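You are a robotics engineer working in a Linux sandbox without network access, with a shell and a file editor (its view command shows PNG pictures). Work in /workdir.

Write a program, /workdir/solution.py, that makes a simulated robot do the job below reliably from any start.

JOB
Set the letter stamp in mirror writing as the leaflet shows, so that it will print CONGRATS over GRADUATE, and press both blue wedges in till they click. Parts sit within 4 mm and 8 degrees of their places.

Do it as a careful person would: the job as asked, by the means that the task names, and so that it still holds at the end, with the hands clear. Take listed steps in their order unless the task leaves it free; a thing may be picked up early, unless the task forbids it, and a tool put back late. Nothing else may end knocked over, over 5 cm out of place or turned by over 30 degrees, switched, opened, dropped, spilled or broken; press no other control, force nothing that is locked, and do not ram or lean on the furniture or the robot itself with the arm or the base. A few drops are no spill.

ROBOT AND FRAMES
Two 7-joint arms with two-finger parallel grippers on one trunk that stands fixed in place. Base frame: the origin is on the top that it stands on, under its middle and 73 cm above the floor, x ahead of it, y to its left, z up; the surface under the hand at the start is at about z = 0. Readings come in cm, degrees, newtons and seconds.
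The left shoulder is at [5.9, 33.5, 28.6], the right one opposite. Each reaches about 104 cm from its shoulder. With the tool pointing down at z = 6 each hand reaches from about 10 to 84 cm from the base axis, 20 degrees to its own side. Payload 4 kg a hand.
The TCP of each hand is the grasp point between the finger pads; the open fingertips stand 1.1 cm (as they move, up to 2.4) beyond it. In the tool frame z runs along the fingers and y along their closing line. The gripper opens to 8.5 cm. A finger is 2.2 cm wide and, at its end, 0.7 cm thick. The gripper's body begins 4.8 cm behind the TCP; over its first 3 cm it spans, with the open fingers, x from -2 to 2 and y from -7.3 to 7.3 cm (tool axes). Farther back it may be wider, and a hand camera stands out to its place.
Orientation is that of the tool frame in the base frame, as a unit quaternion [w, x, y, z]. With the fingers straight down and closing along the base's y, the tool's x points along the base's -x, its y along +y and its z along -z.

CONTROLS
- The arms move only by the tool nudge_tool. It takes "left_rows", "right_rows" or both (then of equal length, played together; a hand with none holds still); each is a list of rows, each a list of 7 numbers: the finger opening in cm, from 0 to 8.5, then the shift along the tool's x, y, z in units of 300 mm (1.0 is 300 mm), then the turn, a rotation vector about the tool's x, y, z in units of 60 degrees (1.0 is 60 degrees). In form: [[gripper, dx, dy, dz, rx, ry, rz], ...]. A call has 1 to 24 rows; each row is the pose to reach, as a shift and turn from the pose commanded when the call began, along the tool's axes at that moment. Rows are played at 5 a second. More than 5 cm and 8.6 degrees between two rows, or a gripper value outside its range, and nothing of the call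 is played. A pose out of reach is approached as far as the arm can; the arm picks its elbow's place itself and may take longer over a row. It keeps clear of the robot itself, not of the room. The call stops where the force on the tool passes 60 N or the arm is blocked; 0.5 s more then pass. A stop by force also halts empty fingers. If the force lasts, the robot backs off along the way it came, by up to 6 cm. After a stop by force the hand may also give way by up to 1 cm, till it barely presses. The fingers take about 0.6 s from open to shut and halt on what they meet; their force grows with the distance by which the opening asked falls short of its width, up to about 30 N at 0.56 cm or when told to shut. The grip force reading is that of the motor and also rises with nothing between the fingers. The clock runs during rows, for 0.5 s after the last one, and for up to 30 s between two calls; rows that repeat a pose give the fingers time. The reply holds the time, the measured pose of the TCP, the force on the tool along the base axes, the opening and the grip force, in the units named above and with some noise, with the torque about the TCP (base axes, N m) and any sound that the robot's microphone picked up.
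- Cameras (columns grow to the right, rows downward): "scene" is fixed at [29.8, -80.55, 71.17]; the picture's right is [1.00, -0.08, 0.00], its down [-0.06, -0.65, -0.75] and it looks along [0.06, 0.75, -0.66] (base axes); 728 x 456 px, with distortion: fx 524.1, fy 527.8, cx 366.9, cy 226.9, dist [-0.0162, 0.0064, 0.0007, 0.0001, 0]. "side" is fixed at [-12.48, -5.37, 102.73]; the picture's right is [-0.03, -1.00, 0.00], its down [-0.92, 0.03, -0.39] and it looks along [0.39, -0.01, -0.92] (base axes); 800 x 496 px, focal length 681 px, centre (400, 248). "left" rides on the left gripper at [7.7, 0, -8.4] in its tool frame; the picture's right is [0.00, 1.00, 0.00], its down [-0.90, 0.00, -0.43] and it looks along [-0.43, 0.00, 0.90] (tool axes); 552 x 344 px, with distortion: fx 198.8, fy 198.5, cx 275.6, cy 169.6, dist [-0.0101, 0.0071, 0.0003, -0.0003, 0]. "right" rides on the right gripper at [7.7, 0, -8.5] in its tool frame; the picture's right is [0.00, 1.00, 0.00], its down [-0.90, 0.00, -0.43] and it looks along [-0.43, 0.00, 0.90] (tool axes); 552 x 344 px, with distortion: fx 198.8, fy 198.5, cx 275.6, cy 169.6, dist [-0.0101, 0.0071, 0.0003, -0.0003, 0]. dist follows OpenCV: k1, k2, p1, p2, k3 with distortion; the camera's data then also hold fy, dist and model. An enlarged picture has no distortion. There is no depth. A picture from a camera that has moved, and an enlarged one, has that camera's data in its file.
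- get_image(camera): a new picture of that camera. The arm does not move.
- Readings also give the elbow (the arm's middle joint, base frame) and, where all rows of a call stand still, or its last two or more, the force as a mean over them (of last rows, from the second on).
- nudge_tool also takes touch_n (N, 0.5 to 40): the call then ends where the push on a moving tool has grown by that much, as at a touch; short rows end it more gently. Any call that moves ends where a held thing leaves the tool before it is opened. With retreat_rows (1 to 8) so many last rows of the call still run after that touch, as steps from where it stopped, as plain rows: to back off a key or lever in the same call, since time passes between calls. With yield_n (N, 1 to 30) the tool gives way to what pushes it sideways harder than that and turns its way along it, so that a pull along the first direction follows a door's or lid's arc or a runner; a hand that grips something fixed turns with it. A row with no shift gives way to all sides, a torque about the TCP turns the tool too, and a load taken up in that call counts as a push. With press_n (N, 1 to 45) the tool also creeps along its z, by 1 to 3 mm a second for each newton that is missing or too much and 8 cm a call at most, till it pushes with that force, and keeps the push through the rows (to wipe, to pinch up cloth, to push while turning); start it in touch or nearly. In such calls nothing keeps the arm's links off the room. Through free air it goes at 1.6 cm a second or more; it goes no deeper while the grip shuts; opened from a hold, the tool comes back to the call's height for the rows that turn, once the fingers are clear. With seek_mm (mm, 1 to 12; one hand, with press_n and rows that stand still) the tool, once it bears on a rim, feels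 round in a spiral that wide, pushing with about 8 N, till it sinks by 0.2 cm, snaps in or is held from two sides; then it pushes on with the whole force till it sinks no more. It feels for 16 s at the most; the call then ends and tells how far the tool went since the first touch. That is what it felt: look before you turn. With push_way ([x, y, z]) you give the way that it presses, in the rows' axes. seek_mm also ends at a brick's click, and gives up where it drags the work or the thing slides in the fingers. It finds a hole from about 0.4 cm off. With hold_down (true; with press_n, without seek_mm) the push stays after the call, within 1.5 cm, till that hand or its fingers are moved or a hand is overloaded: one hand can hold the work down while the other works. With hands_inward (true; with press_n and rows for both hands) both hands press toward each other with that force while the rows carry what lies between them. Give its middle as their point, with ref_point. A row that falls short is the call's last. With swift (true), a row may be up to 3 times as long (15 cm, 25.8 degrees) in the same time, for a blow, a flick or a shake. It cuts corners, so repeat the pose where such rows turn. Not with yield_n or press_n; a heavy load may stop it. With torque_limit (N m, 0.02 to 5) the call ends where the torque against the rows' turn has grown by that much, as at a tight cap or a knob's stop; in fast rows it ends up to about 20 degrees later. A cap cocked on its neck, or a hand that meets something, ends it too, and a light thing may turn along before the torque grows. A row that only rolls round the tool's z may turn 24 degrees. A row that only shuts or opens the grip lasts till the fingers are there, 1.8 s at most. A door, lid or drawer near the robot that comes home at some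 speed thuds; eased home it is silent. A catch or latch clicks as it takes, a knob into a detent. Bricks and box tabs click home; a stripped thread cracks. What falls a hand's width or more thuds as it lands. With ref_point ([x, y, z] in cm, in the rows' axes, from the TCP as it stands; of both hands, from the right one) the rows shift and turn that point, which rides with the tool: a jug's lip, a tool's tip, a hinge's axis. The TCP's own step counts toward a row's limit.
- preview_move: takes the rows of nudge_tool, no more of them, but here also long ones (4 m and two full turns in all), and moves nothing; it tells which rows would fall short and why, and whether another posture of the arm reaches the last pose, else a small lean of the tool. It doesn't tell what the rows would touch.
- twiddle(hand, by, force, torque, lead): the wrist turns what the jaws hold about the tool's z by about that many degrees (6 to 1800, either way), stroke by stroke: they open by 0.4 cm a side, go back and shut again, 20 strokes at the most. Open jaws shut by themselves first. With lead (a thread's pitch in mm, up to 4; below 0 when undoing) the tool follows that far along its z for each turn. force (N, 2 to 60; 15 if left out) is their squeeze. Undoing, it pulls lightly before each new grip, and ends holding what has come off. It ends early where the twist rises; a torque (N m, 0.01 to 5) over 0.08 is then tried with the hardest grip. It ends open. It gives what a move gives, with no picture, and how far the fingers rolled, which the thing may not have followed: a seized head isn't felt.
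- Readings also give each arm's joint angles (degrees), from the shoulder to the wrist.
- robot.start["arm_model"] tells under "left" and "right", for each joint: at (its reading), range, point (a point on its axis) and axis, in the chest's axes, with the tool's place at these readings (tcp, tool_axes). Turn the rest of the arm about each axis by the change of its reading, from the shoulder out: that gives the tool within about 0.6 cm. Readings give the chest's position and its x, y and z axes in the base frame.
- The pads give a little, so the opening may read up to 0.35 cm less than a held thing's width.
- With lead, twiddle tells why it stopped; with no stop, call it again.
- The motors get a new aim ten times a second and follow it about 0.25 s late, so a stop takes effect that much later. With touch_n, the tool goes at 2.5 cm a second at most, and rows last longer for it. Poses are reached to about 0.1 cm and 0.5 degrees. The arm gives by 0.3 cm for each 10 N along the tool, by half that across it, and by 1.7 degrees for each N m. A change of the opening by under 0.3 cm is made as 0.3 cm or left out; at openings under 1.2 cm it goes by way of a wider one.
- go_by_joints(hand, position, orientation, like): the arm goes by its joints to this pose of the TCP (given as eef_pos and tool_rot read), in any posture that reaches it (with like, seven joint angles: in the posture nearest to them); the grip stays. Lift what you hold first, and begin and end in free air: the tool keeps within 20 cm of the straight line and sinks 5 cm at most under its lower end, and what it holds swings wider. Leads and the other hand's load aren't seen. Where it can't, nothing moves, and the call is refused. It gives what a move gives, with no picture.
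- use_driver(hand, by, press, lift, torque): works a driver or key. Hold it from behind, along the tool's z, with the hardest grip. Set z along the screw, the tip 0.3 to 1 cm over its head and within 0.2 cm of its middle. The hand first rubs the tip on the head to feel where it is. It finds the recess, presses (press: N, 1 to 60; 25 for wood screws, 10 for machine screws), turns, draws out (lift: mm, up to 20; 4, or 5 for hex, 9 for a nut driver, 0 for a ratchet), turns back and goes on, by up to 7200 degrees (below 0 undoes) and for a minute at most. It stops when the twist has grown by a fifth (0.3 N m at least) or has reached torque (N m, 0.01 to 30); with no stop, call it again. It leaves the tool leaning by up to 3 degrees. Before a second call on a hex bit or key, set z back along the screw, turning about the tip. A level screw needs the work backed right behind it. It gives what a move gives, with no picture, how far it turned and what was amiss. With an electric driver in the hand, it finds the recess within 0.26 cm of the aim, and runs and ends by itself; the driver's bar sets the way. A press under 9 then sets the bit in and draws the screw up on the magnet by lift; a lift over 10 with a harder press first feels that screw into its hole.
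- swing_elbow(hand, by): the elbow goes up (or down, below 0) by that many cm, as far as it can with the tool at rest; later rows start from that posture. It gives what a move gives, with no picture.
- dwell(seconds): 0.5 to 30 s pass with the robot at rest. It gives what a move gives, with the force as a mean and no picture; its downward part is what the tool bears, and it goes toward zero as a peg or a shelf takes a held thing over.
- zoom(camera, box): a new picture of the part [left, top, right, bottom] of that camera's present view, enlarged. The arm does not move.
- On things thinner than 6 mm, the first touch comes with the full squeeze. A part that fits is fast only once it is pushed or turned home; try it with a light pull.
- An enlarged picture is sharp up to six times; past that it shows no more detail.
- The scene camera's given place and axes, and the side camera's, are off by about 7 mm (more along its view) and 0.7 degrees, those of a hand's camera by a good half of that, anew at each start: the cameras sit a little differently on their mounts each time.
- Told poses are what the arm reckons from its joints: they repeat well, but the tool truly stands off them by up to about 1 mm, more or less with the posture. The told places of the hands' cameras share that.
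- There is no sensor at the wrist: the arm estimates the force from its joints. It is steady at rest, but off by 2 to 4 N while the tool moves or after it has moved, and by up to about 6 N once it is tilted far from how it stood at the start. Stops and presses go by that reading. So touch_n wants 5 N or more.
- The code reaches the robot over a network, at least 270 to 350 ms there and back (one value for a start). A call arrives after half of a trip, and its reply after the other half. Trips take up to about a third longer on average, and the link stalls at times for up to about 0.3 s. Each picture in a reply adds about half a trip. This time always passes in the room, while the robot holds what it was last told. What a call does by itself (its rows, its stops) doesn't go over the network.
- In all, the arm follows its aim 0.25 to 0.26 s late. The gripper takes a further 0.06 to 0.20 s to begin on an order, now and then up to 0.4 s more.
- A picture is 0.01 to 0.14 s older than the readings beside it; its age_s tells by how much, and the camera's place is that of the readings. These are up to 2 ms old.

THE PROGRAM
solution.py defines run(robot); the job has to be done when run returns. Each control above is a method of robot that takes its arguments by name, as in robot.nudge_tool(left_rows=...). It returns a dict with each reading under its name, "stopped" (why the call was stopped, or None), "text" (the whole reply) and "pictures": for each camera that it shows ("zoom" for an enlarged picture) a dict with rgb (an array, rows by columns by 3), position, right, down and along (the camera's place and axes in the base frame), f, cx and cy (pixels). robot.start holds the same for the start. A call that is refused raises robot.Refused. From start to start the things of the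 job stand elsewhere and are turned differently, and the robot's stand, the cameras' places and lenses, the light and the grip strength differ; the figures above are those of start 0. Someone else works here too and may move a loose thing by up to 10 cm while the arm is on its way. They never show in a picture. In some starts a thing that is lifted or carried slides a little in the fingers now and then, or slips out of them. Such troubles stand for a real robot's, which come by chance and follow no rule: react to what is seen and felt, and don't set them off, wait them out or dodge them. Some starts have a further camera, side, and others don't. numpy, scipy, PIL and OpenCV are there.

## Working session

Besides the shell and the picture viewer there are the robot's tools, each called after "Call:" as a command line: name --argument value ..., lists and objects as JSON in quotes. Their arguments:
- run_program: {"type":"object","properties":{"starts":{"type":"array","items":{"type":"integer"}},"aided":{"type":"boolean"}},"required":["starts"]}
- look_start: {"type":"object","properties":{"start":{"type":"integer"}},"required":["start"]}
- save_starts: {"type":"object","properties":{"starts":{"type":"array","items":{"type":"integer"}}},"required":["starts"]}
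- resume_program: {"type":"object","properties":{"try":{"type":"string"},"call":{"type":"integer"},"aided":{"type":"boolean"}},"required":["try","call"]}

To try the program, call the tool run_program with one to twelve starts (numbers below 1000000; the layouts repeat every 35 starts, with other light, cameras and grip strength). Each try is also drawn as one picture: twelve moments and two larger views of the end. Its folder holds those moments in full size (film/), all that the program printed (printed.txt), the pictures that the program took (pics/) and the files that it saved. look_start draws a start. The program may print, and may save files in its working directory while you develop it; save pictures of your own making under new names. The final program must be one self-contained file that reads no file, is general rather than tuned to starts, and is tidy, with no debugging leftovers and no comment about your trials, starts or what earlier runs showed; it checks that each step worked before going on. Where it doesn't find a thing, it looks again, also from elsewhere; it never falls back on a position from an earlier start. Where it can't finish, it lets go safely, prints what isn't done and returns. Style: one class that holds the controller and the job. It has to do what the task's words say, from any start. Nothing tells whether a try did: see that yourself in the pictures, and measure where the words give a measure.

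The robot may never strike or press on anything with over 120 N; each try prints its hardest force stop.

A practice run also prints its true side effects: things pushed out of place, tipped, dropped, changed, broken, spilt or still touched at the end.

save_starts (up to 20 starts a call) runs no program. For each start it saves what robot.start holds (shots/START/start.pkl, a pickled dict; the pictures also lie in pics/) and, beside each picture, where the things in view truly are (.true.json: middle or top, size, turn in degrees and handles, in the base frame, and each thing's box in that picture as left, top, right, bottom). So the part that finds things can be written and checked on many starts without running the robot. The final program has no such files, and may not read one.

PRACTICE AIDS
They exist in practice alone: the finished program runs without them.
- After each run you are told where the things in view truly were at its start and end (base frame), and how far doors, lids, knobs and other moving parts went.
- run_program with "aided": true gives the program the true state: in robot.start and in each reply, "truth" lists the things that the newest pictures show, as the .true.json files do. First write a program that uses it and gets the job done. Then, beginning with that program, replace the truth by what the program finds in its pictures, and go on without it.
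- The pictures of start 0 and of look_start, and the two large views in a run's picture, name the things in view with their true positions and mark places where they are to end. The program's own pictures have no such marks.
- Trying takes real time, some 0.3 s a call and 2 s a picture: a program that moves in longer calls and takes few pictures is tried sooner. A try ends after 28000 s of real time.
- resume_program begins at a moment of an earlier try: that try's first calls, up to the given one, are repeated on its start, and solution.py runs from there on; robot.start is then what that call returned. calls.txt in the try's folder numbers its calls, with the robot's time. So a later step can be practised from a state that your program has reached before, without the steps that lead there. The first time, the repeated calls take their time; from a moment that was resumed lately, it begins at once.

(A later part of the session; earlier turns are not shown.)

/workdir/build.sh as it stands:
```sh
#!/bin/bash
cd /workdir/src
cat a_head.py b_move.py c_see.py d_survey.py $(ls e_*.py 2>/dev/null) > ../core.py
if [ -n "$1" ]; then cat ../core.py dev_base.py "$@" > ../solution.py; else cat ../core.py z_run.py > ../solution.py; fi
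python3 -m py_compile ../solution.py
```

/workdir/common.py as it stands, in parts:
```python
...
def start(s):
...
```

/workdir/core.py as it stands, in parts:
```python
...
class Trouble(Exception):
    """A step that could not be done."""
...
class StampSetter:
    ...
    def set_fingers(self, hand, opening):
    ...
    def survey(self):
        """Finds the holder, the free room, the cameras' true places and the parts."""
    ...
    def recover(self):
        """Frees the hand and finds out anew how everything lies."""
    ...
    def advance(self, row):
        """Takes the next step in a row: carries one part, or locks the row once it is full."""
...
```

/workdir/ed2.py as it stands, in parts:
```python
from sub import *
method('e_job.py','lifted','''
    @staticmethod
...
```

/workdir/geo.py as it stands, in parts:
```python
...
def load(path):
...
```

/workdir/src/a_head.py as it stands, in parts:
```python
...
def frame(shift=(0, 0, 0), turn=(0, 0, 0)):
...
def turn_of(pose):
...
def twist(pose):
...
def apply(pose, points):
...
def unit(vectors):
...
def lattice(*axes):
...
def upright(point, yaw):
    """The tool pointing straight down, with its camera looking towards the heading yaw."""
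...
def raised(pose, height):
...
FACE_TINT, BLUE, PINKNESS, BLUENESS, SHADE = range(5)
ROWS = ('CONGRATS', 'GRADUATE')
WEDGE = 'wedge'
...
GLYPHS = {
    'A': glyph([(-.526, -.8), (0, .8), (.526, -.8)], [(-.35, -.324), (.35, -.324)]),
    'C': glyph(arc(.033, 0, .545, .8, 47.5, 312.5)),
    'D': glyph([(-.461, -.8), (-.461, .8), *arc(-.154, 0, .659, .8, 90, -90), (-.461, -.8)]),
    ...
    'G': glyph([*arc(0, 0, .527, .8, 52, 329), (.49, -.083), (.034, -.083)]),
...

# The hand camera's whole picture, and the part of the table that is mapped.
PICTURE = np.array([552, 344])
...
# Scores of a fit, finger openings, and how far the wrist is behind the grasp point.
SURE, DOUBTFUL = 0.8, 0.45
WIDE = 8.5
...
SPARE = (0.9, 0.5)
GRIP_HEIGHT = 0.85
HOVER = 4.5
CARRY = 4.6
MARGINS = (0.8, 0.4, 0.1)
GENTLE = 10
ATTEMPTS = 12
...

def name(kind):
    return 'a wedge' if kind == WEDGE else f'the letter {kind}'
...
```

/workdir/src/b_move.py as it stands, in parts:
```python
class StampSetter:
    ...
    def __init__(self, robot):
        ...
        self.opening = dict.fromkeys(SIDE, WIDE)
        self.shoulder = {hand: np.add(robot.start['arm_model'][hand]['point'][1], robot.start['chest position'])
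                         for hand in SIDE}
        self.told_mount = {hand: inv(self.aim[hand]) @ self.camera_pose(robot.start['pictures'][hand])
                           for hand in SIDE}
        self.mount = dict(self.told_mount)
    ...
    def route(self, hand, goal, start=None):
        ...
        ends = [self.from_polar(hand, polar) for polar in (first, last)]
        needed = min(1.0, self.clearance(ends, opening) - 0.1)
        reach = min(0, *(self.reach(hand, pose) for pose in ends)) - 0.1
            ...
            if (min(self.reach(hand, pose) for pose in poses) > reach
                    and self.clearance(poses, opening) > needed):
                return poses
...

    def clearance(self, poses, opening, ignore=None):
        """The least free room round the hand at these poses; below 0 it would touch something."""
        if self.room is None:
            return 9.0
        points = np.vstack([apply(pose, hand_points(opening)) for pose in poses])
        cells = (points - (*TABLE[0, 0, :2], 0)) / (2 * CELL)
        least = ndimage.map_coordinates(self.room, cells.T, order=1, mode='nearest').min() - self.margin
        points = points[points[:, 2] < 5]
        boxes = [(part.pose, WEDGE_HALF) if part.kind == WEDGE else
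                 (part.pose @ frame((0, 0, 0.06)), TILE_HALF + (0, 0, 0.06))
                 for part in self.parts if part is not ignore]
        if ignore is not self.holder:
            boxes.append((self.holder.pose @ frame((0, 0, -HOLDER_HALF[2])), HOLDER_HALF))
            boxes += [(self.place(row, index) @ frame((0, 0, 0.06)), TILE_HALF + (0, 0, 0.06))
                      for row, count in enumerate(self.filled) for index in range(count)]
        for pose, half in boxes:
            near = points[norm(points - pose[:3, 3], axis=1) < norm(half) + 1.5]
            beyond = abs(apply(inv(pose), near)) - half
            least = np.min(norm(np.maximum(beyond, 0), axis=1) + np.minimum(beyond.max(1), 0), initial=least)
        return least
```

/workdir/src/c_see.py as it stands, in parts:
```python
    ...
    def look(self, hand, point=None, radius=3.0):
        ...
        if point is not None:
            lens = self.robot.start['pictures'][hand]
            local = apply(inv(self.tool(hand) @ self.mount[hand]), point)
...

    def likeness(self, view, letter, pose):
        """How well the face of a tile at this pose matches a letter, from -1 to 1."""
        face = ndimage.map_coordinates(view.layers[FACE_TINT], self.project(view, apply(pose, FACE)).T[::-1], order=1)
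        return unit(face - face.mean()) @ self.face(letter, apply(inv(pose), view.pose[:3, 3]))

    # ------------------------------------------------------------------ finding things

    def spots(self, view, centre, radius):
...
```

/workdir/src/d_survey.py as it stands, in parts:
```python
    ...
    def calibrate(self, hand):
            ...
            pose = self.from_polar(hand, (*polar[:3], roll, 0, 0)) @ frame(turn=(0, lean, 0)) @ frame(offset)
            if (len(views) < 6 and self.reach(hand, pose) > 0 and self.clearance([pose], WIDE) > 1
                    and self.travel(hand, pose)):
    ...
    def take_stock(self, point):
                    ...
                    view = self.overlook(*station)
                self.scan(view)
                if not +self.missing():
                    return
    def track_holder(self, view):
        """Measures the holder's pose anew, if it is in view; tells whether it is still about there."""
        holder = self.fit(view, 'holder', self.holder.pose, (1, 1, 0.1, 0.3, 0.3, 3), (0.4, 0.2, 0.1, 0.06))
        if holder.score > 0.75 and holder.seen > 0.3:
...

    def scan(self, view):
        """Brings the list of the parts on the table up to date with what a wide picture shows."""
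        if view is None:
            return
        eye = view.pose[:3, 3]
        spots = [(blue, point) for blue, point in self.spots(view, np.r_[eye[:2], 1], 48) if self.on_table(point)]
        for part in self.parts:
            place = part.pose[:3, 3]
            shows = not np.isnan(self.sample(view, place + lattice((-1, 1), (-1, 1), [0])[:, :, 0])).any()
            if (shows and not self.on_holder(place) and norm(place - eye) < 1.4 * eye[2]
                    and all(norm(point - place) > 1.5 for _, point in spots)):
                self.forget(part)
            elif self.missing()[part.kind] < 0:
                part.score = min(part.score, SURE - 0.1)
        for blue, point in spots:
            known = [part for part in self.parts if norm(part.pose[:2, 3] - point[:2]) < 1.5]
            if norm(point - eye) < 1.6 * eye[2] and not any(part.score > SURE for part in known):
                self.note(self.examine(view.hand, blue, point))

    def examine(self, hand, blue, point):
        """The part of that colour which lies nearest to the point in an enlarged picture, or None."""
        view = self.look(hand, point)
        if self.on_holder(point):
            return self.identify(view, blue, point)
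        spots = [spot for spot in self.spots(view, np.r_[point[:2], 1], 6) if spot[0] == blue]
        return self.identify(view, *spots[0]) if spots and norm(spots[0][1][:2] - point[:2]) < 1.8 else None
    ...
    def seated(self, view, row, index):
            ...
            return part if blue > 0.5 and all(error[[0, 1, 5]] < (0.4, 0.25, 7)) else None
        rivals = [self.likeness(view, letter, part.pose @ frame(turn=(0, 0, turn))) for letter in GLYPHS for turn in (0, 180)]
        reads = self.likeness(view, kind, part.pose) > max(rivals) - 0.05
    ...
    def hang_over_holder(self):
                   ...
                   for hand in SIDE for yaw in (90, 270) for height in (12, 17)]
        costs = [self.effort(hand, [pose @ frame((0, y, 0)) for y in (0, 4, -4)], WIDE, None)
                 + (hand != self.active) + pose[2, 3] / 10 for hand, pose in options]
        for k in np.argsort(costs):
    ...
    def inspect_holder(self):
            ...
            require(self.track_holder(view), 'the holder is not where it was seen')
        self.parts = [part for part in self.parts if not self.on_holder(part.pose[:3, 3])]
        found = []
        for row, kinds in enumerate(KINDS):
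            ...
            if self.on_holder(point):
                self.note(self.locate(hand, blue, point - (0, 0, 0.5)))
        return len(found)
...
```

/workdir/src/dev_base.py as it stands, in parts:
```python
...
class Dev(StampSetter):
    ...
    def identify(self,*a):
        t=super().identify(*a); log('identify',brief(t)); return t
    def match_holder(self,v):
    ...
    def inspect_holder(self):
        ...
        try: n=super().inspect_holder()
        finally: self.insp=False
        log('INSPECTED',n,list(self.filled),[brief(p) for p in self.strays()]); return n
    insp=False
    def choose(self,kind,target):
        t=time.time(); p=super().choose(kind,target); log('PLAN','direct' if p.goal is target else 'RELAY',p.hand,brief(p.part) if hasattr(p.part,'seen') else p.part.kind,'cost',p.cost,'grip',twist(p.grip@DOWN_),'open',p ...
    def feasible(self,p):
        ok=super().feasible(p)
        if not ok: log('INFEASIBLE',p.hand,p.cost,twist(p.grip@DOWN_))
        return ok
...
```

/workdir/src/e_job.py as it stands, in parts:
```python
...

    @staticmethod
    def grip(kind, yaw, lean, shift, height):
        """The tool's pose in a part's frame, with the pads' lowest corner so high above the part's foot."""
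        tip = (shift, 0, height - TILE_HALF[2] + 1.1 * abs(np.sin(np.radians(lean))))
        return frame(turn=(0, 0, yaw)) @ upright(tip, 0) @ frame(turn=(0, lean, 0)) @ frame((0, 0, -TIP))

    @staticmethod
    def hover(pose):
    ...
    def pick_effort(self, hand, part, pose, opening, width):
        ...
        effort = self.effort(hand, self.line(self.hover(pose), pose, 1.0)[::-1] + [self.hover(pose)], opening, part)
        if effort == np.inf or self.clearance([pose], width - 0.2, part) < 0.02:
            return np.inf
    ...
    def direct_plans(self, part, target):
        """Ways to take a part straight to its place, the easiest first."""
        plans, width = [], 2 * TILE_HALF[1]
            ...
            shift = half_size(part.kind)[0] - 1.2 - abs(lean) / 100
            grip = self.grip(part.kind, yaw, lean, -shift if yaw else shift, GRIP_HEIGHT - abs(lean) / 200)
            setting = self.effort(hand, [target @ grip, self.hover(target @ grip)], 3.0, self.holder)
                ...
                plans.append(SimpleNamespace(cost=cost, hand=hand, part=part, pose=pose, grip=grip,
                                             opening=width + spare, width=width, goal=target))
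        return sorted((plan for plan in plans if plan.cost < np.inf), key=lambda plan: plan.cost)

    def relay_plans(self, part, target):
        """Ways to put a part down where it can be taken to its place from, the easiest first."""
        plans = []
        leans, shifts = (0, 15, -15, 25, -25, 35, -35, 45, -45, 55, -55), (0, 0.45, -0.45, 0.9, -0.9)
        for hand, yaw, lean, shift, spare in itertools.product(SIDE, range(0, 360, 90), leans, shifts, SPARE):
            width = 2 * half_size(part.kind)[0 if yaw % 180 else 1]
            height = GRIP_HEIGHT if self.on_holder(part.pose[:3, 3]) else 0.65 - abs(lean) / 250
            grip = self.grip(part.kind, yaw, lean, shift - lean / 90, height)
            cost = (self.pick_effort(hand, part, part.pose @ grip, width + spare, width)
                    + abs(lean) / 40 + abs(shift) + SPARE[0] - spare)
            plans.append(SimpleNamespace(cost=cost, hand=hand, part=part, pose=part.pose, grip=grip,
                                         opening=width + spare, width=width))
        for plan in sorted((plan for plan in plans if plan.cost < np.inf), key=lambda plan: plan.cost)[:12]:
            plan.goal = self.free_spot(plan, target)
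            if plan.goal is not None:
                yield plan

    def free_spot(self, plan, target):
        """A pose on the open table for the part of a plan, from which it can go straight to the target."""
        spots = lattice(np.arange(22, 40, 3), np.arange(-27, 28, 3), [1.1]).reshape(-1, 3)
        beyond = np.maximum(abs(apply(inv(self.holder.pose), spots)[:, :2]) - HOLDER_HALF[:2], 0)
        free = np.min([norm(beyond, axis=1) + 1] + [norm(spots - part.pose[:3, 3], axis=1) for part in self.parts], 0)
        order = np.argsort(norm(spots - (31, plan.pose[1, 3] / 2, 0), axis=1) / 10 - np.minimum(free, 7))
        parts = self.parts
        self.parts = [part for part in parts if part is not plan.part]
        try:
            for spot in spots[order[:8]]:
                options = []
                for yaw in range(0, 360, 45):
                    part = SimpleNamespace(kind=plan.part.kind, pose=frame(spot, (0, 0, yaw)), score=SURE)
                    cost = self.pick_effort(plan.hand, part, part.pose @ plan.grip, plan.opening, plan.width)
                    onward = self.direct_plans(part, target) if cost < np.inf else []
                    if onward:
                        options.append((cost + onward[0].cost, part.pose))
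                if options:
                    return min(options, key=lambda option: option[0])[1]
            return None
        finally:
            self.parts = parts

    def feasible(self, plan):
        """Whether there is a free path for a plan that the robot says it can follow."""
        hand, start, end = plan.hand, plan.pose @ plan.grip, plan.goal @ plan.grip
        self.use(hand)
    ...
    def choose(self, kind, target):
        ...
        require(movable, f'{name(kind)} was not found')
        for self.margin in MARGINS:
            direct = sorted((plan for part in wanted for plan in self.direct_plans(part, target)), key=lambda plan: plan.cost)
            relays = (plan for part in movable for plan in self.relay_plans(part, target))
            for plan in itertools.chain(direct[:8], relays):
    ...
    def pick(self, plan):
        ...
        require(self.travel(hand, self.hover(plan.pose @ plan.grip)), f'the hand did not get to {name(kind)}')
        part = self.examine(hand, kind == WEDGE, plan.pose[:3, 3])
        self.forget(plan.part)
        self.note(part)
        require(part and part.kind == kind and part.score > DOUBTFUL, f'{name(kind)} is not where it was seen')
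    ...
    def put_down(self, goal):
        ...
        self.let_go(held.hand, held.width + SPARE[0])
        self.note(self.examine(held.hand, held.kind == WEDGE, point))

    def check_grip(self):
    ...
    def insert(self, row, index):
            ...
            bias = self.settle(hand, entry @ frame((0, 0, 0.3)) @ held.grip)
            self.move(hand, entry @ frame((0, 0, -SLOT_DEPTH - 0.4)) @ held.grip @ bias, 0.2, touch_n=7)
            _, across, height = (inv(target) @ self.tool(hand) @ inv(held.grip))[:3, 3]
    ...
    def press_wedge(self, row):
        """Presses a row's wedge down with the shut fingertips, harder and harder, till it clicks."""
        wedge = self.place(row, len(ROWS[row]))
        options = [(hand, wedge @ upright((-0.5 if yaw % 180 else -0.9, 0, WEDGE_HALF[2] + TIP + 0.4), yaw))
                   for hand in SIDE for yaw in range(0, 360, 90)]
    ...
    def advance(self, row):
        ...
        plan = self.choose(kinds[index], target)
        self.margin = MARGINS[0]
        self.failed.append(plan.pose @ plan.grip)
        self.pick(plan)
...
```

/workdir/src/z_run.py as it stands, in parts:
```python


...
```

View /workdir/v/a.png

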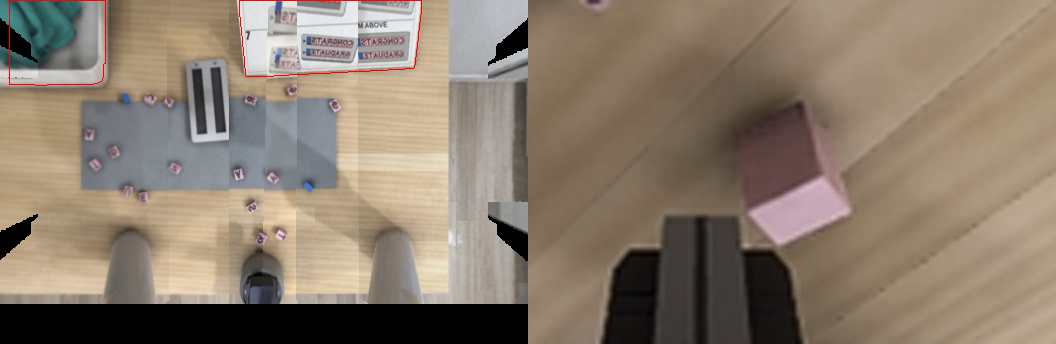

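```bash
cd /workdir && cat > ed3.py <<'E'
from sub import *
import re
sub('a_head.py',"MARGINS = (0.8, 0.4, 0.1)\n","MARGIN = 0.8\nSLACKS = (0, 0.5, 1.0, 1.5)\n")
sub('a_head.py',"""# The hand camera's whole picture""","""# How a part can lie: face up, on a side or an end with its face towards +x, and face down.
RESTS = [np.eye(4), *(frame(turn=(0, 90, 0)) @ frame(turn=(0, 0, turn)) for turn in range(0, 360, 90)),
         frame(turn=(0, 180, 0))]

# The hand camera's whole picture""")
sub('a_head.py',"""def name(kind):""","""def extent(kind, pose):
    \"\"\"Half the size of a part along the axes in which its pose is given.\"\"\"
    return abs(pose[:3, :3]) @ half_size(kind)


def face_up(pose):
    return pose[2, 2] > 0.7


def name(kind):""")
sub('b_move.py',"self.margin = MARGINS[0]","self.slack = 0")
sub('b_move.py',"self.clearance(ends, opening) - 0.1)","min(self.clearance(ends, opening)) - 0.1)")
sub('b_move.py',"and self.clearance(poses, opening) > needed)","and min(self.clearance(poses, opening)) > needed)")
method('b_move.py','clearance','''
    def clearance(self, poses, opening, ignore=None):
        """The least free room round the hand at these poses: to the room's rough map, and to the measured things."""
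        if self.room is None:
            return 9.0, 9.0
        points = np.array([apply(pose, hand_points(opening)) for pose in poses])
        cells = (points - (*TABLE[0, 0, :2], 0)) / (2 * CELL)
        room = ndimage.map_coordinates(self.room, cells.T, order=1, mode='nearest').min() - MARGIN
        least = points[:, hand_points(opening)[:, 2] < -4, 2].min() - 1
        points = points[points[..., 2] < 6]
        boxes = [(part.pose, WEDGE_HALF) if part.kind == WEDGE else
                 (part.pose @ frame((0, 0, 0.06)), TILE_HALF + (0, 0, 0.06))
                 for part in self.parts if part is not ignore]
        if ignore is not self.holder:
            boxes.append((self.holder.pose @ frame((0, 0, -HOLDER_HALF[2])), HOLDER_HALF))
            boxes += [(self.place(row, index) @ frame((0, 0, 0.06)), TILE_HALF + (0, 0, 0.06))
                      for row, count in enumerate(self.filled) for index in range(count)]
        for pose, half in boxes:
            near = points[norm(points - pose[:3, 3], axis=1) < norm(half) + 1.5]
            beyond = abs(apply(inv(pose), near)) - half
            least = np.min(norm(np.maximum(beyond, 0), axis=1) + np.minimum(beyond.max(1), 0), initial=least)
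        return room, least

    def effort(self, hand, poses, opening, ignore=None):
        """How awkward a set of tool poses is; infinite if they can't be had."""
        reach = min(self.reach(hand, pose) for pose in poses)
        roll = abs(self.to_polar(hand, poses[0])[3] - 180)
        if reach < 0 or roll > 172:
            return np.inf
        room, gap = self.clearance(poses, opening, ignore)
        if room < -self.slack or gap < 0.02:
            return np.inf
        return 3 * max(0.4 - min(room, gap), 0) + 0.1 * max(4 - reach, 0) + 0.03 * max(roll - 140, 0) + roll / 1000
''')
method('e_job.py','effort','')
sub('d_survey.py',"and self.clearance([pose], WIDE) > 1","and min(self.clearance([pose], WIDE)) > 1")
method('c_see.py','fit','''
    def fit(self, views, kind, pose, spread, reaches=(0.25, 0.15, 0.08, 0.05), anchor=None):
        """Fits a thing's pose to pictures; it is expected within spread (cm, degrees) of the anchor."""
        back = inv(pose if anchor is None else anchor)
        for reach in reaches:
            finds = [self.find_edges(view, kind, pose, reach) for view in views]

            def residuals(step):
                moved = pose @ frame(step[:3], step[3:])
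                errors = [self.misfit(view, found, moved) for view, found in zip(views, finds)]
                return np.concatenate(errors + [twist(back @ moved) / spread])

            step = self.solve(residuals, 6, finds)
            pose = pose @ frame(step[:3], step[3:])
        finds = [self.find_edges(view, kind, pose, 0.12) for view in views]
        scores = [found.support for found in finds] + [self.likeness(view, kind, pose) for view in views if kind in GLYPHS]
        return SimpleNamespace(kind=kind, pose=pose, score=np.mean(scores), seen=np.mean([found.seen for found in finds]))
''')
method('c_see.py','likeness','''
    def likeness(self, view, letter, pose):
        """How well the face of a tile at this pose matches a letter, from -1 to 1; middling if it is turned away."""
        eye = apply(inv(pose), view.pose[:3, 3])
        face = ndimage.map_coordinates(view.layers[FACE_TINT], self.project(view, apply(pose, FACE)).T[::-1], order=1)
        return unit(face - face.mean()) @ self.face(letter, eye) if unit(eye)[2] > 0.3 else 0.6
''')
for f in ('c_see.py','d_survey.py','e_job.py'):
    s=open('src/'+f).read(); s=s.replace('self.fit(view,','self.fit([view],'); open('src/'+f,'w').write(s)
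sub('d_survey.py',"""        if self.on_holder(point):
            return self.identify(view, blue, point)
""","")
sub('d_survey.py',"for y in (0, 4, -4)], WIDE, None)\n                 + (hand != self.active) + pose[2, 3] / 10 for hand, pose in options]","XX")
sub('d_survey.py',"[self.effort(hand, [pose @ frame((0, y, 0)) XX","[self.effort(hand, [pose], WIDE) + (hand != self.active) + pose[2, 3] / 10 for hand, pose in options]")
sub('d_survey.py',"self.note(self.locate(hand, blue, point - (0, 0, 0.5)))","self.study(blue, point)")
method('d_survey.py','locate','')
sub('d_survey.py',"""                self.scan(view)
                if not +self.missing():""","""                for blue, spot in self.scan(view):
                    self.study(blue, spot)
                if not +self.missing():""")
method('d_survey.py','scan','''
    def scan(self, view):
        """Brings the list of the parts on the table up to date with a wide picture; returns the doubtful spots."""
        if view is None:
            return []
        eye, doubts = view.pose[:3, 3], []
        spots = [(blue, point) for blue, point in self.spots(view, np.r_[eye[:2], 1], 48) if self.on_table(point)]
        for part in self.parts:
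            place = part.pose[:3, 3]
            shows = not np.isnan(self.sample(view, place + lattice((-1, 1), (-1, 1), [0])[:, :, 0])).any()
            if (shows and not self.on_holder(place) and norm(place - eye) < 1.4 * eye[2]
                    and all(norm(point - place) > 1.5 for _, point in spots)):
                self.forget([part])
            elif self.missing()[part.kind] < 0:
                part.score = min(part.score, FAIR)
        for blue, point in spots:
            known = self.parts_at(point)
            if norm(point - eye) < 1.6 * eye[2] and not any(part.score > SURE for part in known):
                self.note(self.examine(view.hand, blue, point))
                if (blue and not known) or not any(part.score > FAIR for part in self.parts_at(point)):
                    doubts += [(blue, point)] * (norm(point - eye) < 1.4 * eye[2])
        return doubts
''')
method('d_survey.py','note','''
    def circle(self, point):
        """Enlarged pictures of a point from up to three sides."""
        options = [(hand, yaw, upright(point, yaw) @ frame((height - 3, 0, -height)))
                   for hand in SIDE for yaw in range(0, 360, 30) for height in (7, 12)]
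        costs = [self.effort(hand, [pose], WIDE) + 2 * (hand != self.active) + pose[2, 3] / 10 for hand, _, pose in options]
        views = {}
        for k in np.argsort(costs):
            hand, yaw, pose = options[k]
            if costs[k] < np.inf and len(views) < 3 and all(80 < (yaw - other) % 360 < 280 for other in views):
                self.use(hand)
                self.opening[hand] = WIDE
                if self.in_reach(hand, self.route(hand, pose) or [pose]) and self.travel(hand, pose):
                    views[yaw] = self.look(hand, point)
        return list(views.values())

    def study(self, blue, point):
        """Finds out from several sides what lies at a point, and how: face up or fallen over."""
        views = self.circle(point)
        if not views:
            return
        self.forget([part for part in self.parts_at(point) if not self.on_holder(point)])
        kind = WEDGE if blue else max(GLYPHS, key=self.missing().get)
        fits = []
        for floor in HOLDER_TOP + np.array((-SLOT_DEPTH, 0, 1.1)) if self.on_holder(point) else [0.2]:
            level = [self.identify(view, blue, np.r_[point[:2], floor + TILE_HALF[2]]) for view in views]
            guesses = [(part.kind, part.pose) for part in level]
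            guesses += [(kind, frame((*point[:2], floor + extent(kind, rest)[2]), (0, 0, yaw)) @ rest)
                        for rest in RESTS[1:] for yaw in range(0, 360, 20)]
            fits += [self.fit(views, *guess, np.repeat((0.5, 6), 3), (0.6, 0.4, 0.2)) for guess in guesses]
        fits.sort(key=lambda part: -part.score)
        self.note(max((self.fit(views, part.kind, part.pose, np.repeat((0.5, 6), 3)) for part in fits[:12]),
                      key=lambda part: part.score + 0.03 * face_up(part.pose)))

    def parts_at(self, point):
        return [part for part in self.parts if norm(part.pose[:3, 3] - point) < 1.4]

    def note(self, part):
        """Keeps a part on the list, unless a better view of it is there."""
        if part is not None and part.score > DOUBTFUL and part.seen > 0.7:
            same = self.parts_at(part.pose[:3, 3])
            if all(old.score < part.score for old in same):
                self.forget(same)
                self.parts.append(part)
''')
method('d_survey.py','forget','''
    def forget(self, parts):
        self.parts = [part for part in self.parts if not any(part is other for other in parts)]
''')
sub('d_survey.py',"        self.parts = [part for part in self.parts if not self.on_holder(part.pose[:3, 3])]\n","        self.forget(self.strays())\n")
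sub('a_head.py',"SURE, DOUBTFUL = 0.8, 0.45","SURE, FAIR, DOUBTFUL = 0.8, 0.68, 0.45")
method('e_job.py','grip','''
    @staticmethod
    def grip(yaw, lean, shift, height):
        """The tool's pose in a part's level frame, with the pads' lowest corner so high above the part's middle."""
        tip = (shift, 0, height + 1.1 * abs(np.sin(np.radians(lean))))
        return frame(turn=(0, 0, yaw)) @ upright(tip, 0) @ frame(turn=(0, lean, 0)) @ frame((0, 0, -TIP))
''')
sub('e_job.py',"self.grip(part.kind, yaw, lean, -shift if yaw else shift, GRIP_HEIGHT - abs(lean) / 200)","self.grip(yaw, lean, -shift if yaw else shift, GRIP_HEIGHT - abs(lean) / 200)")
sub('a_head.py',"GRIP_HEIGHT = 0.85","GRIP_HEIGHT = 0.13")
sub('e_job.py',"self.clearance([pose], width - 0.2, part) < 0.02","self.clearance([pose], width - 0.2, part)[1] < 0.02")
sub('e_job.py',"opening=width + spare, width=width, goal=target))","opening=width + spare, width=width, rest=RESTS[0], goal=target))")
method('e_job.py','relay_plans','''
    def relay_plans(self, part, target):
        """Ways to put a part down where it can be taken to its place from, the easiest first."""
        plans = []
        rest = max(RESTS, key=lambda rest: (part.pose @ inv(rest))[2, 2])
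        half = extent(part.kind, rest)
        leans, shifts = (0, 15, -15, 25, -25, 35, -35, 45, -45, 55, -55), (0, 0.45, -0.45, 0.9, -0.9)
        for hand, yaw, lean, shift, spare in itertools.product(SIDE, range(0, 360, 90), leans, shifts, SPARE):
            width = round(2 * half[0 if yaw % 180 else 1], 2)
            height = GRIP_HEIGHT if self.on_holder(part.pose[:3, 3]) else -0.07 - abs(lean) / 250
            grip = inv(rest) @ self.grip(yaw, lean, shift - lean / 90, height)
            rolled = None if face_up(rest) else self.rolled(part.kind, rest, grip)
            cost = (self.pick_effort(hand, part, part.pose @ grip, width + spare, width) + abs(lean) / 40 + abs(shift)
                    + SPARE[0] - spare + 5 * (rolled is None and not face_up(rest)))
            plans.append(SimpleNamespace(cost=cost, hand=hand, part=part, pose=part.pose, grip=grip, opening=width + spare,
                                         width=width, rest=rest if rolled is None else rolled))
        for plan in sorted((plan for plan in plans if plan.cost < np.inf), key=lambda plan: plan.cost)[:12]:
            plan.goal = self.free_spot(plan, target)
            if plan.goal is not None:
                yield plan

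    @staticmethod
    def rolled(kind, rest, grip):
        """How to hold a fallen part to the table so that it drops onto its next side, face upwards; or None."""
        for turn in (-90, -80, -70) if abs((rest @ grip)[1, 1]) > 0.9 else ():
            pose = frame(turn=(0, turn, 0)) @ rest
            hand = apply(raised(pose, extent(kind, pose)[2]) @ grip, hand_points(WIDE / 2))[:, 2]
            if hand.min() > 0.25 and hand[hand_points(WIDE / 2)[:, 2] < -4].min() > 1.2:
                return pose
        return None
''')
method('e_job.py','free_spot','''
    def free_spot(self, plan, target):
        """A pose on the open table for the part of a plan, from which it can go on to the target."""
        kind = plan.part.kind
        spots = lattice(np.arange(22, 40, 3), np.arange(-27, 28, 3), [0.4 + extent(kind, plan.rest)[2]]).reshape(-1, 3)
        beyond = np.maximum(abs(apply(inv(self.holder.pose), spots)[:, :2]) - HOLDER_HALF[:2], 0)
        free = np.min([norm(beyond, axis=1) + 1] + [norm(spots - part.pose[:3, 3], axis=1) for part in self.parts], 0)
        order = np.argsort(norm(spots - (31, plan.pose[1, 3] / 2, 0), axis=1) / 10 - np.minimum(free, 7))
        parts = self.parts
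        self.forget([plan.part])
        try:
            for spot in spots[order[:8]]:
                options = []
                for yaw in range(0, 360, 45):
                    part = SimpleNamespace(kind=kind, pose=frame(spot, (0, 0, yaw)) @ plan.rest, score=SURE)
                    cost = self.pick_effort(plan.hand, part, part.pose @ plan.grip, plan.opening, plan.width)
                    if cost < np.inf and face_up(plan.pose):
                        cost += min((onward.cost for onward in self.direct_plans(part, target)), default=np.inf)
                    options.append((cost, part.pose))
                cost, pose = min(options, key=lambda option: option[0])
                if cost < np.inf:
                    return pose
            return None
        finally:
            self.parts = parts
''')
sub('e_job.py',"""        for self.margin in MARGINS:
            direct = sorted((plan for part in wanted for plan in self.direct_plans(part, target)), key=lambda plan: plan.cost)
""","""        for self.slack in SLACKS:
            direct = [plan for part in wanted if face_up(part.pose) for plan in self.direct_plans(part, target)]
            direct.sort(key=lambda plan: plan.cost)
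""")
sub('e_job.py',"        return sorted((plan for plan in plans if plan.cost < np.inf), key=lambda plan: plan.cost)\n\n    def relay","        return [plan for plan in plans if plan.cost < np.inf]\n\n    def relay")
sub('e_job.py',"Ways to take a part straight to its place, the easiest first.","Ways to take a part straight to its place.")
sub('e_job.py',"        self.margin = MARGINS[0]\n","")
sub('e_job.py',"""        part = self.examine(hand, kind == WEDGE, plan.pose[:3, 3])
        self.forget(plan.part)
""","""        if face_up(plan.pose) and not self.on_holder(plan.pose[:3, 3]):
            part = self.examine(hand, kind == WEDGE, plan.pose[:3, 3])
        else:
            part = self.fit([self.look(hand, plan.pose[:3, 3])], kind, plan.pose, np.repeat((0.03, 0.5), 3))
        self.forget([plan.part])
""")
sub('e_job.py',"        self.forget(part)\n        self.held","        self.forget([part])\n        self.held")
sub('e_job.py',"""        self.note(self.examine(held.hand, held.kind == WEDGE, point))
""","""        part = self.examine(held.hand, held.kind == WEDGE, point) if face_up(held.pose) else None
        self.note(part)
        if part is None or part.score < FAIR:
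            self.study(held.kind == WEDGE, point)
""")
sub('e_job.py',"-SLOT_DEPTH - 0.4)) @ held.grip @ bias","-SLOT_DEPTH - 0.6)) @ held.grip @ bias")
sub('e_job.py',"        wedge = self.place(row, len(ROWS[row]))\n","        wedge, self.slack = self.place(row, len(ROWS[row])), SLACKS[-1]\n")
sub('dev_base.py',"'margin',self.margin","'slack',self.slack,'rest',turn_of(p.rest)")
sub('dev_base.py',"    insp=False\n","""    insp=False
    def study(self,blue,point):
        log('STUDY',blue,point,dict(+self.missing())); t=time.time(); self.quiet=True
        try: super().study(blue,point)
        finally: self.quiet=False
        log('STUDIED',[(round(f.score,2),int(np.argmax([(f.pose@inv(r))[2,2] for r in RESTS]))) for f in self.fits[-12:]],brief(max(self.fits[-12:],key=lambda f:f.score)),'%.0fs'%(time.time()-t))
    quiet=False
""")
sub('dev_base.py',"t=super().identify(*a); log('identify',brief(t)); return t","t=super().identify(*a); log('ident_' if self.quiet else 'identify',brief(t)); return t")
E
python3 ed3.py && sed -i 's/max(GLYPHS, key=self.missing().get)/max(GLYPHS, key=self.missing().__getitem__)/' src/d_survey.py && ./build.sh dev_run.py && cat src/dev_wedge.py && grep -n "" runs/016_start36/calls.txt | sed -n '205,222p' | cut -c1-110
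```

```text
def run(robot):
    d=Dev.__new__(Dev); R='/workdir/runs/011_start0/'
    d.__dict__.update(pickle.load(open(R+'survey.pkl','rb'))); d.room=d.room.astype(float)
    d.robot=robot; d.state=dict(robot.start); d.aim={h:d.tool(h) for h in SIDE}; d.opening={'left':3.0,'right':8.5}; d.filled=[8,0]; d.active='left'
    d.holder.pose=pickle.load(open(R+'v086.pkl','rb'))['holder']; self=d; row=0
    h=self.active; T=self.place(row,8); self.set_fingers(h,0.0)
    g=frame((0,0,.72+TIP))@upright((0,0,0),0); g=min((g,frame(turn=(0,0,180))@g),key=lambda g:norm(turn_of(inv(self.aim[h])@T@g)))
    g=frame((-.5,0,0))@g
    self.move(h,T@frame((0,0,1.0))@g)
    self.move(h,T@frame((0,0,.3))@g); base=self.state['text']; print(base[:330])
    for F in (8,12,16,20,26,32,40):
        r=robot.nudge_tool(**self.rows(h,[self.aim[h]]*6),press_n=F); self.state.update(r)
        print(F,np.round(twist(inv(T)@self.tool(h)@inv(g)),2),r[h+'_wrist_force'],r['stopped'],[l for l in r['text'].split('\n') if not l.startswith(('left_','right_','chest','clock'))],[k for k in r if not k.startswith(('left_','right_','chest'))][3:])
    self.aim[h]=self.tool(h)
    self.move(h,T@frame((0,0,5.0))@g)
    d.white=d.white; p=robot.zoom(camera='left',box=[230,150,322,208])
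205:205 337.4 s preview_move
206:206 343.1 s preview_move
207:207 348.1 s nudge_tool
208:208 353.2 s nudge_tool
209:209 354.3 s nudge_tool
210:210 354.7 s zoom
211:211 357.3 s nudge_tool
212:212 359.0 s nudge_tool
213:213 360.6 s nudge_tool
214:214 362.6 s nudge_tool
215:215 364.2 s nudge_tool
216:216 364.6 s zoom
217:217 366.6 s nudge_tool
218:218 368.1 s nudge_tool
219:219 370.8 s nudge_tool
220:220 371.1 s zoom
221:221 376.7 s nudge_tool
222:222 380.1 s nudge_tool
```

```bash
cd /workdir && cat > src/dev_res.py <<'E'
def resume(robot,R,pk):
    d=Dev(robot); keep=dict(state=d.state,aim=d.aim)
    d.__dict__.update(pickle.load(open('/workdir/runs/'+R+'/survey.pkl','rb'))); room=d.room
    d.__dict__.update(pickle.load(open('/workdir/runs/'+R+'/'+pk+'.pkl','rb'))); d.room=room.astype(float); d.__dict__.update(keep); d.n=0; d.troubles=0
    return d
E
python3 - <<'E'
from sub import *
sub('b_move.py',"""        self.shoulder = {hand: np.add""","""        self.lens = robot.start['pictures']
        self.shoulder = {hand: np.add""")
sub('c_see.py',"self.robot.start['pictures'][hand]","self.lens[hand]")
sub('b_move.py',"self.camera_pose(robot.start['pictures'][hand])\n                           for hand in SIDE}","self.camera_pose(self.lens[hand]) for hand in SIDE}")
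E
cat > src/dev_res.py <<'E'
def resume(robot,R,pk):
    d=Dev.__new__(Dev); d.robot=robot; d.state=dict(robot.start); d.slack=0
    d.__dict__.update(pickle.load(open('/workdir/runs/'+R+'/survey.pkl','rb'))); room=d.room
    d.__dict__.update(pickle.load(open('/workdir/runs/'+R+'/'+pk+'.pkl','rb'))); d.room=room.astype(float); d.n=0; d.troubles=0
    d.aim={h:d.tool(h) for h in SIDE}
    if not hasattr(d,'lens'): d.lens={h:dict(f=198.8,cx=275.6,cy=169.6) for h in SIDE}
    pickle.dump(d.snap(),open('survey.pkl','wb'))
    return d
E
cat > src/dev_t.py <<'E'
def run(robot):
    d=resume(robot,'016_start36','trouble1')
    try:
        d.recover()
        while d.filled[0]<8: d.advance(0)
    except (Trouble,Quit) as t: print('trouble',t)
E
./build.sh dev_res.py dev_t.py
```

```text
(no output)
```

Call:
resume_program --try "016_start36" --call 215

```text
start 36: the program crashed; ended at 377 s after 7 calls; force stops 0; side effects: none; picture: runs/017_start36/film.png
truly, at the start (base frame, cm): stamp holder middle [29.7, 3.5, 1.2], turned -90.0 degrees; letter c tile middle [38.5, -0.3, 1.1], turned -99.0 degrees; letter o tile middle [38.5, 5.3, 1.1], turned 135.0 degrees; letter n tile middle [15.8, 19.9, 1.3], turned 68.0 degrees; letter g tile middle [39.6, -21.7, 0.9], turned -75.0 degrees; letter r tile middle [32.5, -27.0, 1.3], turned -101.0 degrees; letter a tile middle [15.9, -13.5, 1.3], turned -93.0 degrees; letter t tile middle [8.6, -25.2, 0.9], turned -90.0 degrees; letter g tile middle [31.5, -19.7, 1.3], turned -75.0 degrees; letter r tile middle [27.1, -20.7, 1.3], turned 93.0 degrees; letter a tile middle [20.2, -4.1, 1.3], turned -66.0 degrees; letter d tile middle [37.6, 36.6, 0.9], turned 89.0 degrees; letter u tile middle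 [19.3, 3.7, 1.3], turned -73.0 degrees; letter a tile middle [38.8, 23.2, 1.1], turned 129.0 degrees; letter t tile middle [18.7, 29.2, 1.3], turned -35.0 degrees; letter e tile middle [37.6, 17.7, 1.3], turned 3.0 degrees
truly, at the end (base frame, cm): stamp holder middle [29.8, 3.5, 1.2], turned -90.0 degrees; letter c tile middle [32.0, -3.7, 2.2], turned -90.0 degrees; letter o tile middle [32.1, -1.9, 2.2], turned 90.0 degrees; letter n tile middle [32.1, -0.1, 2.2], turned 90.0 degrees; letter g tile middle [32.1, 1.7, 2.2], turned -90.0 degrees; letter r tile middle [32.1, 3.5, 2.2], turned -90.0 degrees; letter a tile middle [16.0, -13.5, 1.3], turned -93.0 degrees; letter t tile middle [8.6, -25.2, 0.9], turned -90.0 degrees; letter s tile middle [8.9, -11.3, 1.2], turned -108.0 degrees; letter g tile middle [31.5, -19.7, 1.3], turned -75.0 degrees; letter r tile middle [27.1, -20.7, 1.3], turned 93.0 degrees; letter a tile middle [32.1, 5.3, 2.2], turned -90.0 degrees; letter d tile middle [37.6, 36.6, 0.9], turned 89.0 degrees; letter u tile middle [19.4, 3.7, 1.3], turned -73.0 degrees; letter a tile middle [38.9, 23.2, 1.1], turned 129.0 degrees; letter t tile middle [32.1, 7.1, 2.2], turned -90.0 degrees
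Traceback (most recent call last):
  File "solution.py", line 1386, in run
    d.recover()
    ~~~~~~~~~^^
  File "solution.py", line 1231, in recover
    self.take_stock(point)
    ~~~~~~~~~~~~~~~^^^^^^^
  File "solution.py", line 1364, in take_stock
    log('STOCK',dict(+self.missing())); super().take_stock(p); log('STOCKED',dict(+self.missing()),''.join(sorted(p.kind[0] for p in self.parts)))
                                        ~~~~~~~~~~~~~~~~~~^^^
  File "solution.py", line 808, in take_stock
    for blue, spot in self.scan(view):
                      ~~~~~~~~~^^^^^^
  File "solution.py", line 839, in scan
    doubts += [(blue, point)] * (norm(point - eye) < 1.4 * eye[2])
              ~~~~~~~~~~~~~~~~^~~~~~~~~~~~~~~~~~~~~~~~~~~~~~~~~~~~
TypeError: can't multiply sequence by non-int of type 'numpy.bool'
```

```bash
cd /workdir && python3 - <<'E'
from sub import *
sub('d_survey.py',"""                if (blue and not known) or not any(part.score > FAIR for part in self.parts_at(point)):
                    doubts += [(blue, point)] * (norm(point - eye) < 1.4 * eye[2])
""","""                clear = any(part.score > FAIR for part in self.parts_at(point)) and (known or not blue)
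                if not clear and norm(point - eye) < 1.4 * eye[2]:
                    doubts.append((blue, point))
""")
E
cat > src/dev_run.py <<'E'
def run(robot):
    guard(Dev(robot).run)
E
cat >> src/dev_base.py <<'E'
def guard(f):
    import traceback
    try: f()
    except Quit: print('quit')
    except Trouble as t: print('trouble',t)
    except Exception as e: log(traceback.format_exc()); print('CRASH',repr(e)[:150],[x.name for x in traceback.extract_tb(e.__traceback__)][-3:])
E
cat > src/dev_t.py <<'E'
def run(robot):
    d=resume(robot,'016_start36','trouble1')
    def go():
        d.recover()
        while d.filled[0]<8: d.advance(0)
    guard(go)
E
./build.sh dev_res.py dev_t.py
```

```text
(no output)
```

Call:
resume_program --try "016_start36" --call 215

```text
start 36: the program ran to its end; ended at 368 s after 0 calls; force stops 0; side effects: letter is still touched; picture: runs/018_start36/film.png
truly, at the start (base frame, cm): stamp holder middle [29.7, 3.5, 1.2], turned -90.0 degrees; letter c tile middle [38.5, -0.3, 1.1], turned -99.0 degrees; letter o tile middle [38.5, 5.3, 1.1], turned 135.0 degrees; letter n tile middle [15.8, 19.9, 1.3], turned 68.0 degrees; letter g tile middle [39.6, -21.7, 0.9], turned -75.0 degrees; letter r tile middle [32.5, -27.0, 1.3], turned -101.0 degrees; letter a tile middle [15.9, -13.5, 1.3], turned -93.0 degrees; letter t tile middle [8.6, -25.2, 0.9], turned -90.0 degrees; letter g tile middle [31.5, -19.7, 1.3], turned -75.0 degrees; letter r tile middle [27.1, -20.7, 1.3], turned 93.0 degrees; letter a tile middle [20.2, -4.1, 1.3], turned -66.0 degrees; letter d tile middle [37.6, 36.6, 0.9], turned 89.0 degrees; letter u tile middle [19.3, 3.7, 1.3], turned -73.0 degrees; letter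 a tile middle [38.8, 23.2, 1.1], turned 129.0 degrees; letter t tile middle [18.7, 29.2, 1.3], turned -35.0 degrees; letter e tile middle [37.6, 17.7, 1.3], turned 3.0 degrees
truly, at the end (base frame, cm): stamp holder middle [29.8, 3.5, 1.2], turned -90.0 degrees; letter c tile middle [32.0, -3.7, 2.2], turned -90.0 degrees; letter o tile middle [32.1, -1.9, 2.2], turned 90.0 degrees; letter n tile middle [32.1, -0.1, 2.2], turned 90.0 degrees; letter g tile middle [32.1, 1.7, 2.2], turned -90.0 degrees; letter r tile middle [32.1, 3.5, 2.2], turned -90.0 degrees; letter a tile middle [16.0, -13.5, 1.3], turned -93.0 degrees; letter t tile middle [8.6, -25.2, 0.9], turned -90.0 degrees; letter s tile middle [37.0, -11.8, 4.7], turned 135.0 degrees; letter g tile middle [31.5, -19.7, 1.3], turned -75.0 degrees; letter r tile middle [27.1, -20.7, 1.3], turned 93.0 degrees; letter a tile middle [32.1, 5.3, 2.2], turned -90.0 degrees; letter d tile middle [37.6, 36.6, 0.9], turned 89.0 degrees; letter u tile middle [19.4, 3.7, 1.3], turned -73.0 degrees; letter a tile middle [38.9, 23.2, 1.1], turned 129.0 degrees; letter t tile middle [32.1, 7.1, 2.2], turned -90.0 degrees
CRASH AttributeError("'types.SimpleNamespace' object has no attribute 'rest'") ['recover', 'release', 'free_spot']
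```

```bash
cd /workdir && grep -v "^play\|^view\|^seat True" $(ls -d runs/018*)/log.txt | cut -c1-260
```

```text
Traceback (most recent call last):
  File "solution.py", line 1378, in guard
    try: f()
         ~^^
  File "solution.py", line 1393, in go
    d.recover()
    ~~~~~~~~~^^
  File "solution.py", line 1230, in recover
    self.release()
    ~~~~~~~~~~~~^^
  File "solution.py", line 1219, in release
    spot = self.free_spot(held, self.place(0, 4))
  File "solution.py", line 1029, in free_spot
    spots = lattice(np.arange(22, 40, 3), np.arange(-27, 28, 3), [0.4 + extent(kind, plan.rest)[2]]).reshape(-1, 3)
                                                                                     ^^^^^^^^^
AttributeError: 'types.SimpleNamespace' object has no attribute 'rest'
```

```bash
cd /workdir && cat > src/dev_drop.py <<'E'
class Drop(Dev):
    limit=30
    dropped=set(); drops=0
    def insert(self,row,index):
        if (row,index) not in self.dropped and index in self.where and row==0:
            self.dropped.add((row,index)); rng=self.rng; h=self.held; over=self.where[index]
            for _ in range(300):
                if over: p=apply(self.holder.pose,(rng.uniform(-7,7),rng.uniform(-3.5,3.5),2.9))
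                else: p=np.array([rng.uniform(15,38),rng.uniform(-25,25),4.6])
                if not over and (np.all(abs(apply(inv(self.holder.pose),p)[:2])<HOLDER_HALF[:2]+2)): continue
                g=frame(p,(0,0,rng.uniform(0,360)))@frame(turn=(rng.uniform(-30,30)*(not over),rng.uniform(-50,50)*(1-.6*over),0))
                if self.effort(h.hand,[g@h.grip],3.)<2 and self.route(h.hand,g@h.grip): break
            self.travel(h.hand,g@h.grip); self.set_fingers(h.hand,4.5); self.set_fingers(h.hand,0.)
            log('DROP',h.kind,'holder' if over else 'table',p)
            raise Trouble('dropped %s on the %s'%(h.kind,'holder' if over else 'table'))
        super().insert(row,index)
    def report(self,t):
        log('TROUBLE',t,'t',self.state['clock']); self.troubles+=1
        if 'dropped' not in str(t): print(int(self.state['clock']),t)
        pickle.dump(self.snap(),open('trouble%d.pkl'%self.troubles,'wb'))
        if self.troubles>16: raise Quit
    def set_row(self,row):
        if row: raise Quit
        super().set_row(row)
def run(robot):
    d=Drop(robot); d.rng=np.random.default_rng(int(abs(robot.start['left_eef_pos'][1])*100)); d.where={0:0,1:0,2:0,3:1,4:0,5:1,8:0}
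    guard(d.run)
E
./build.sh dev_drop.py
```

```text
(no output)
```

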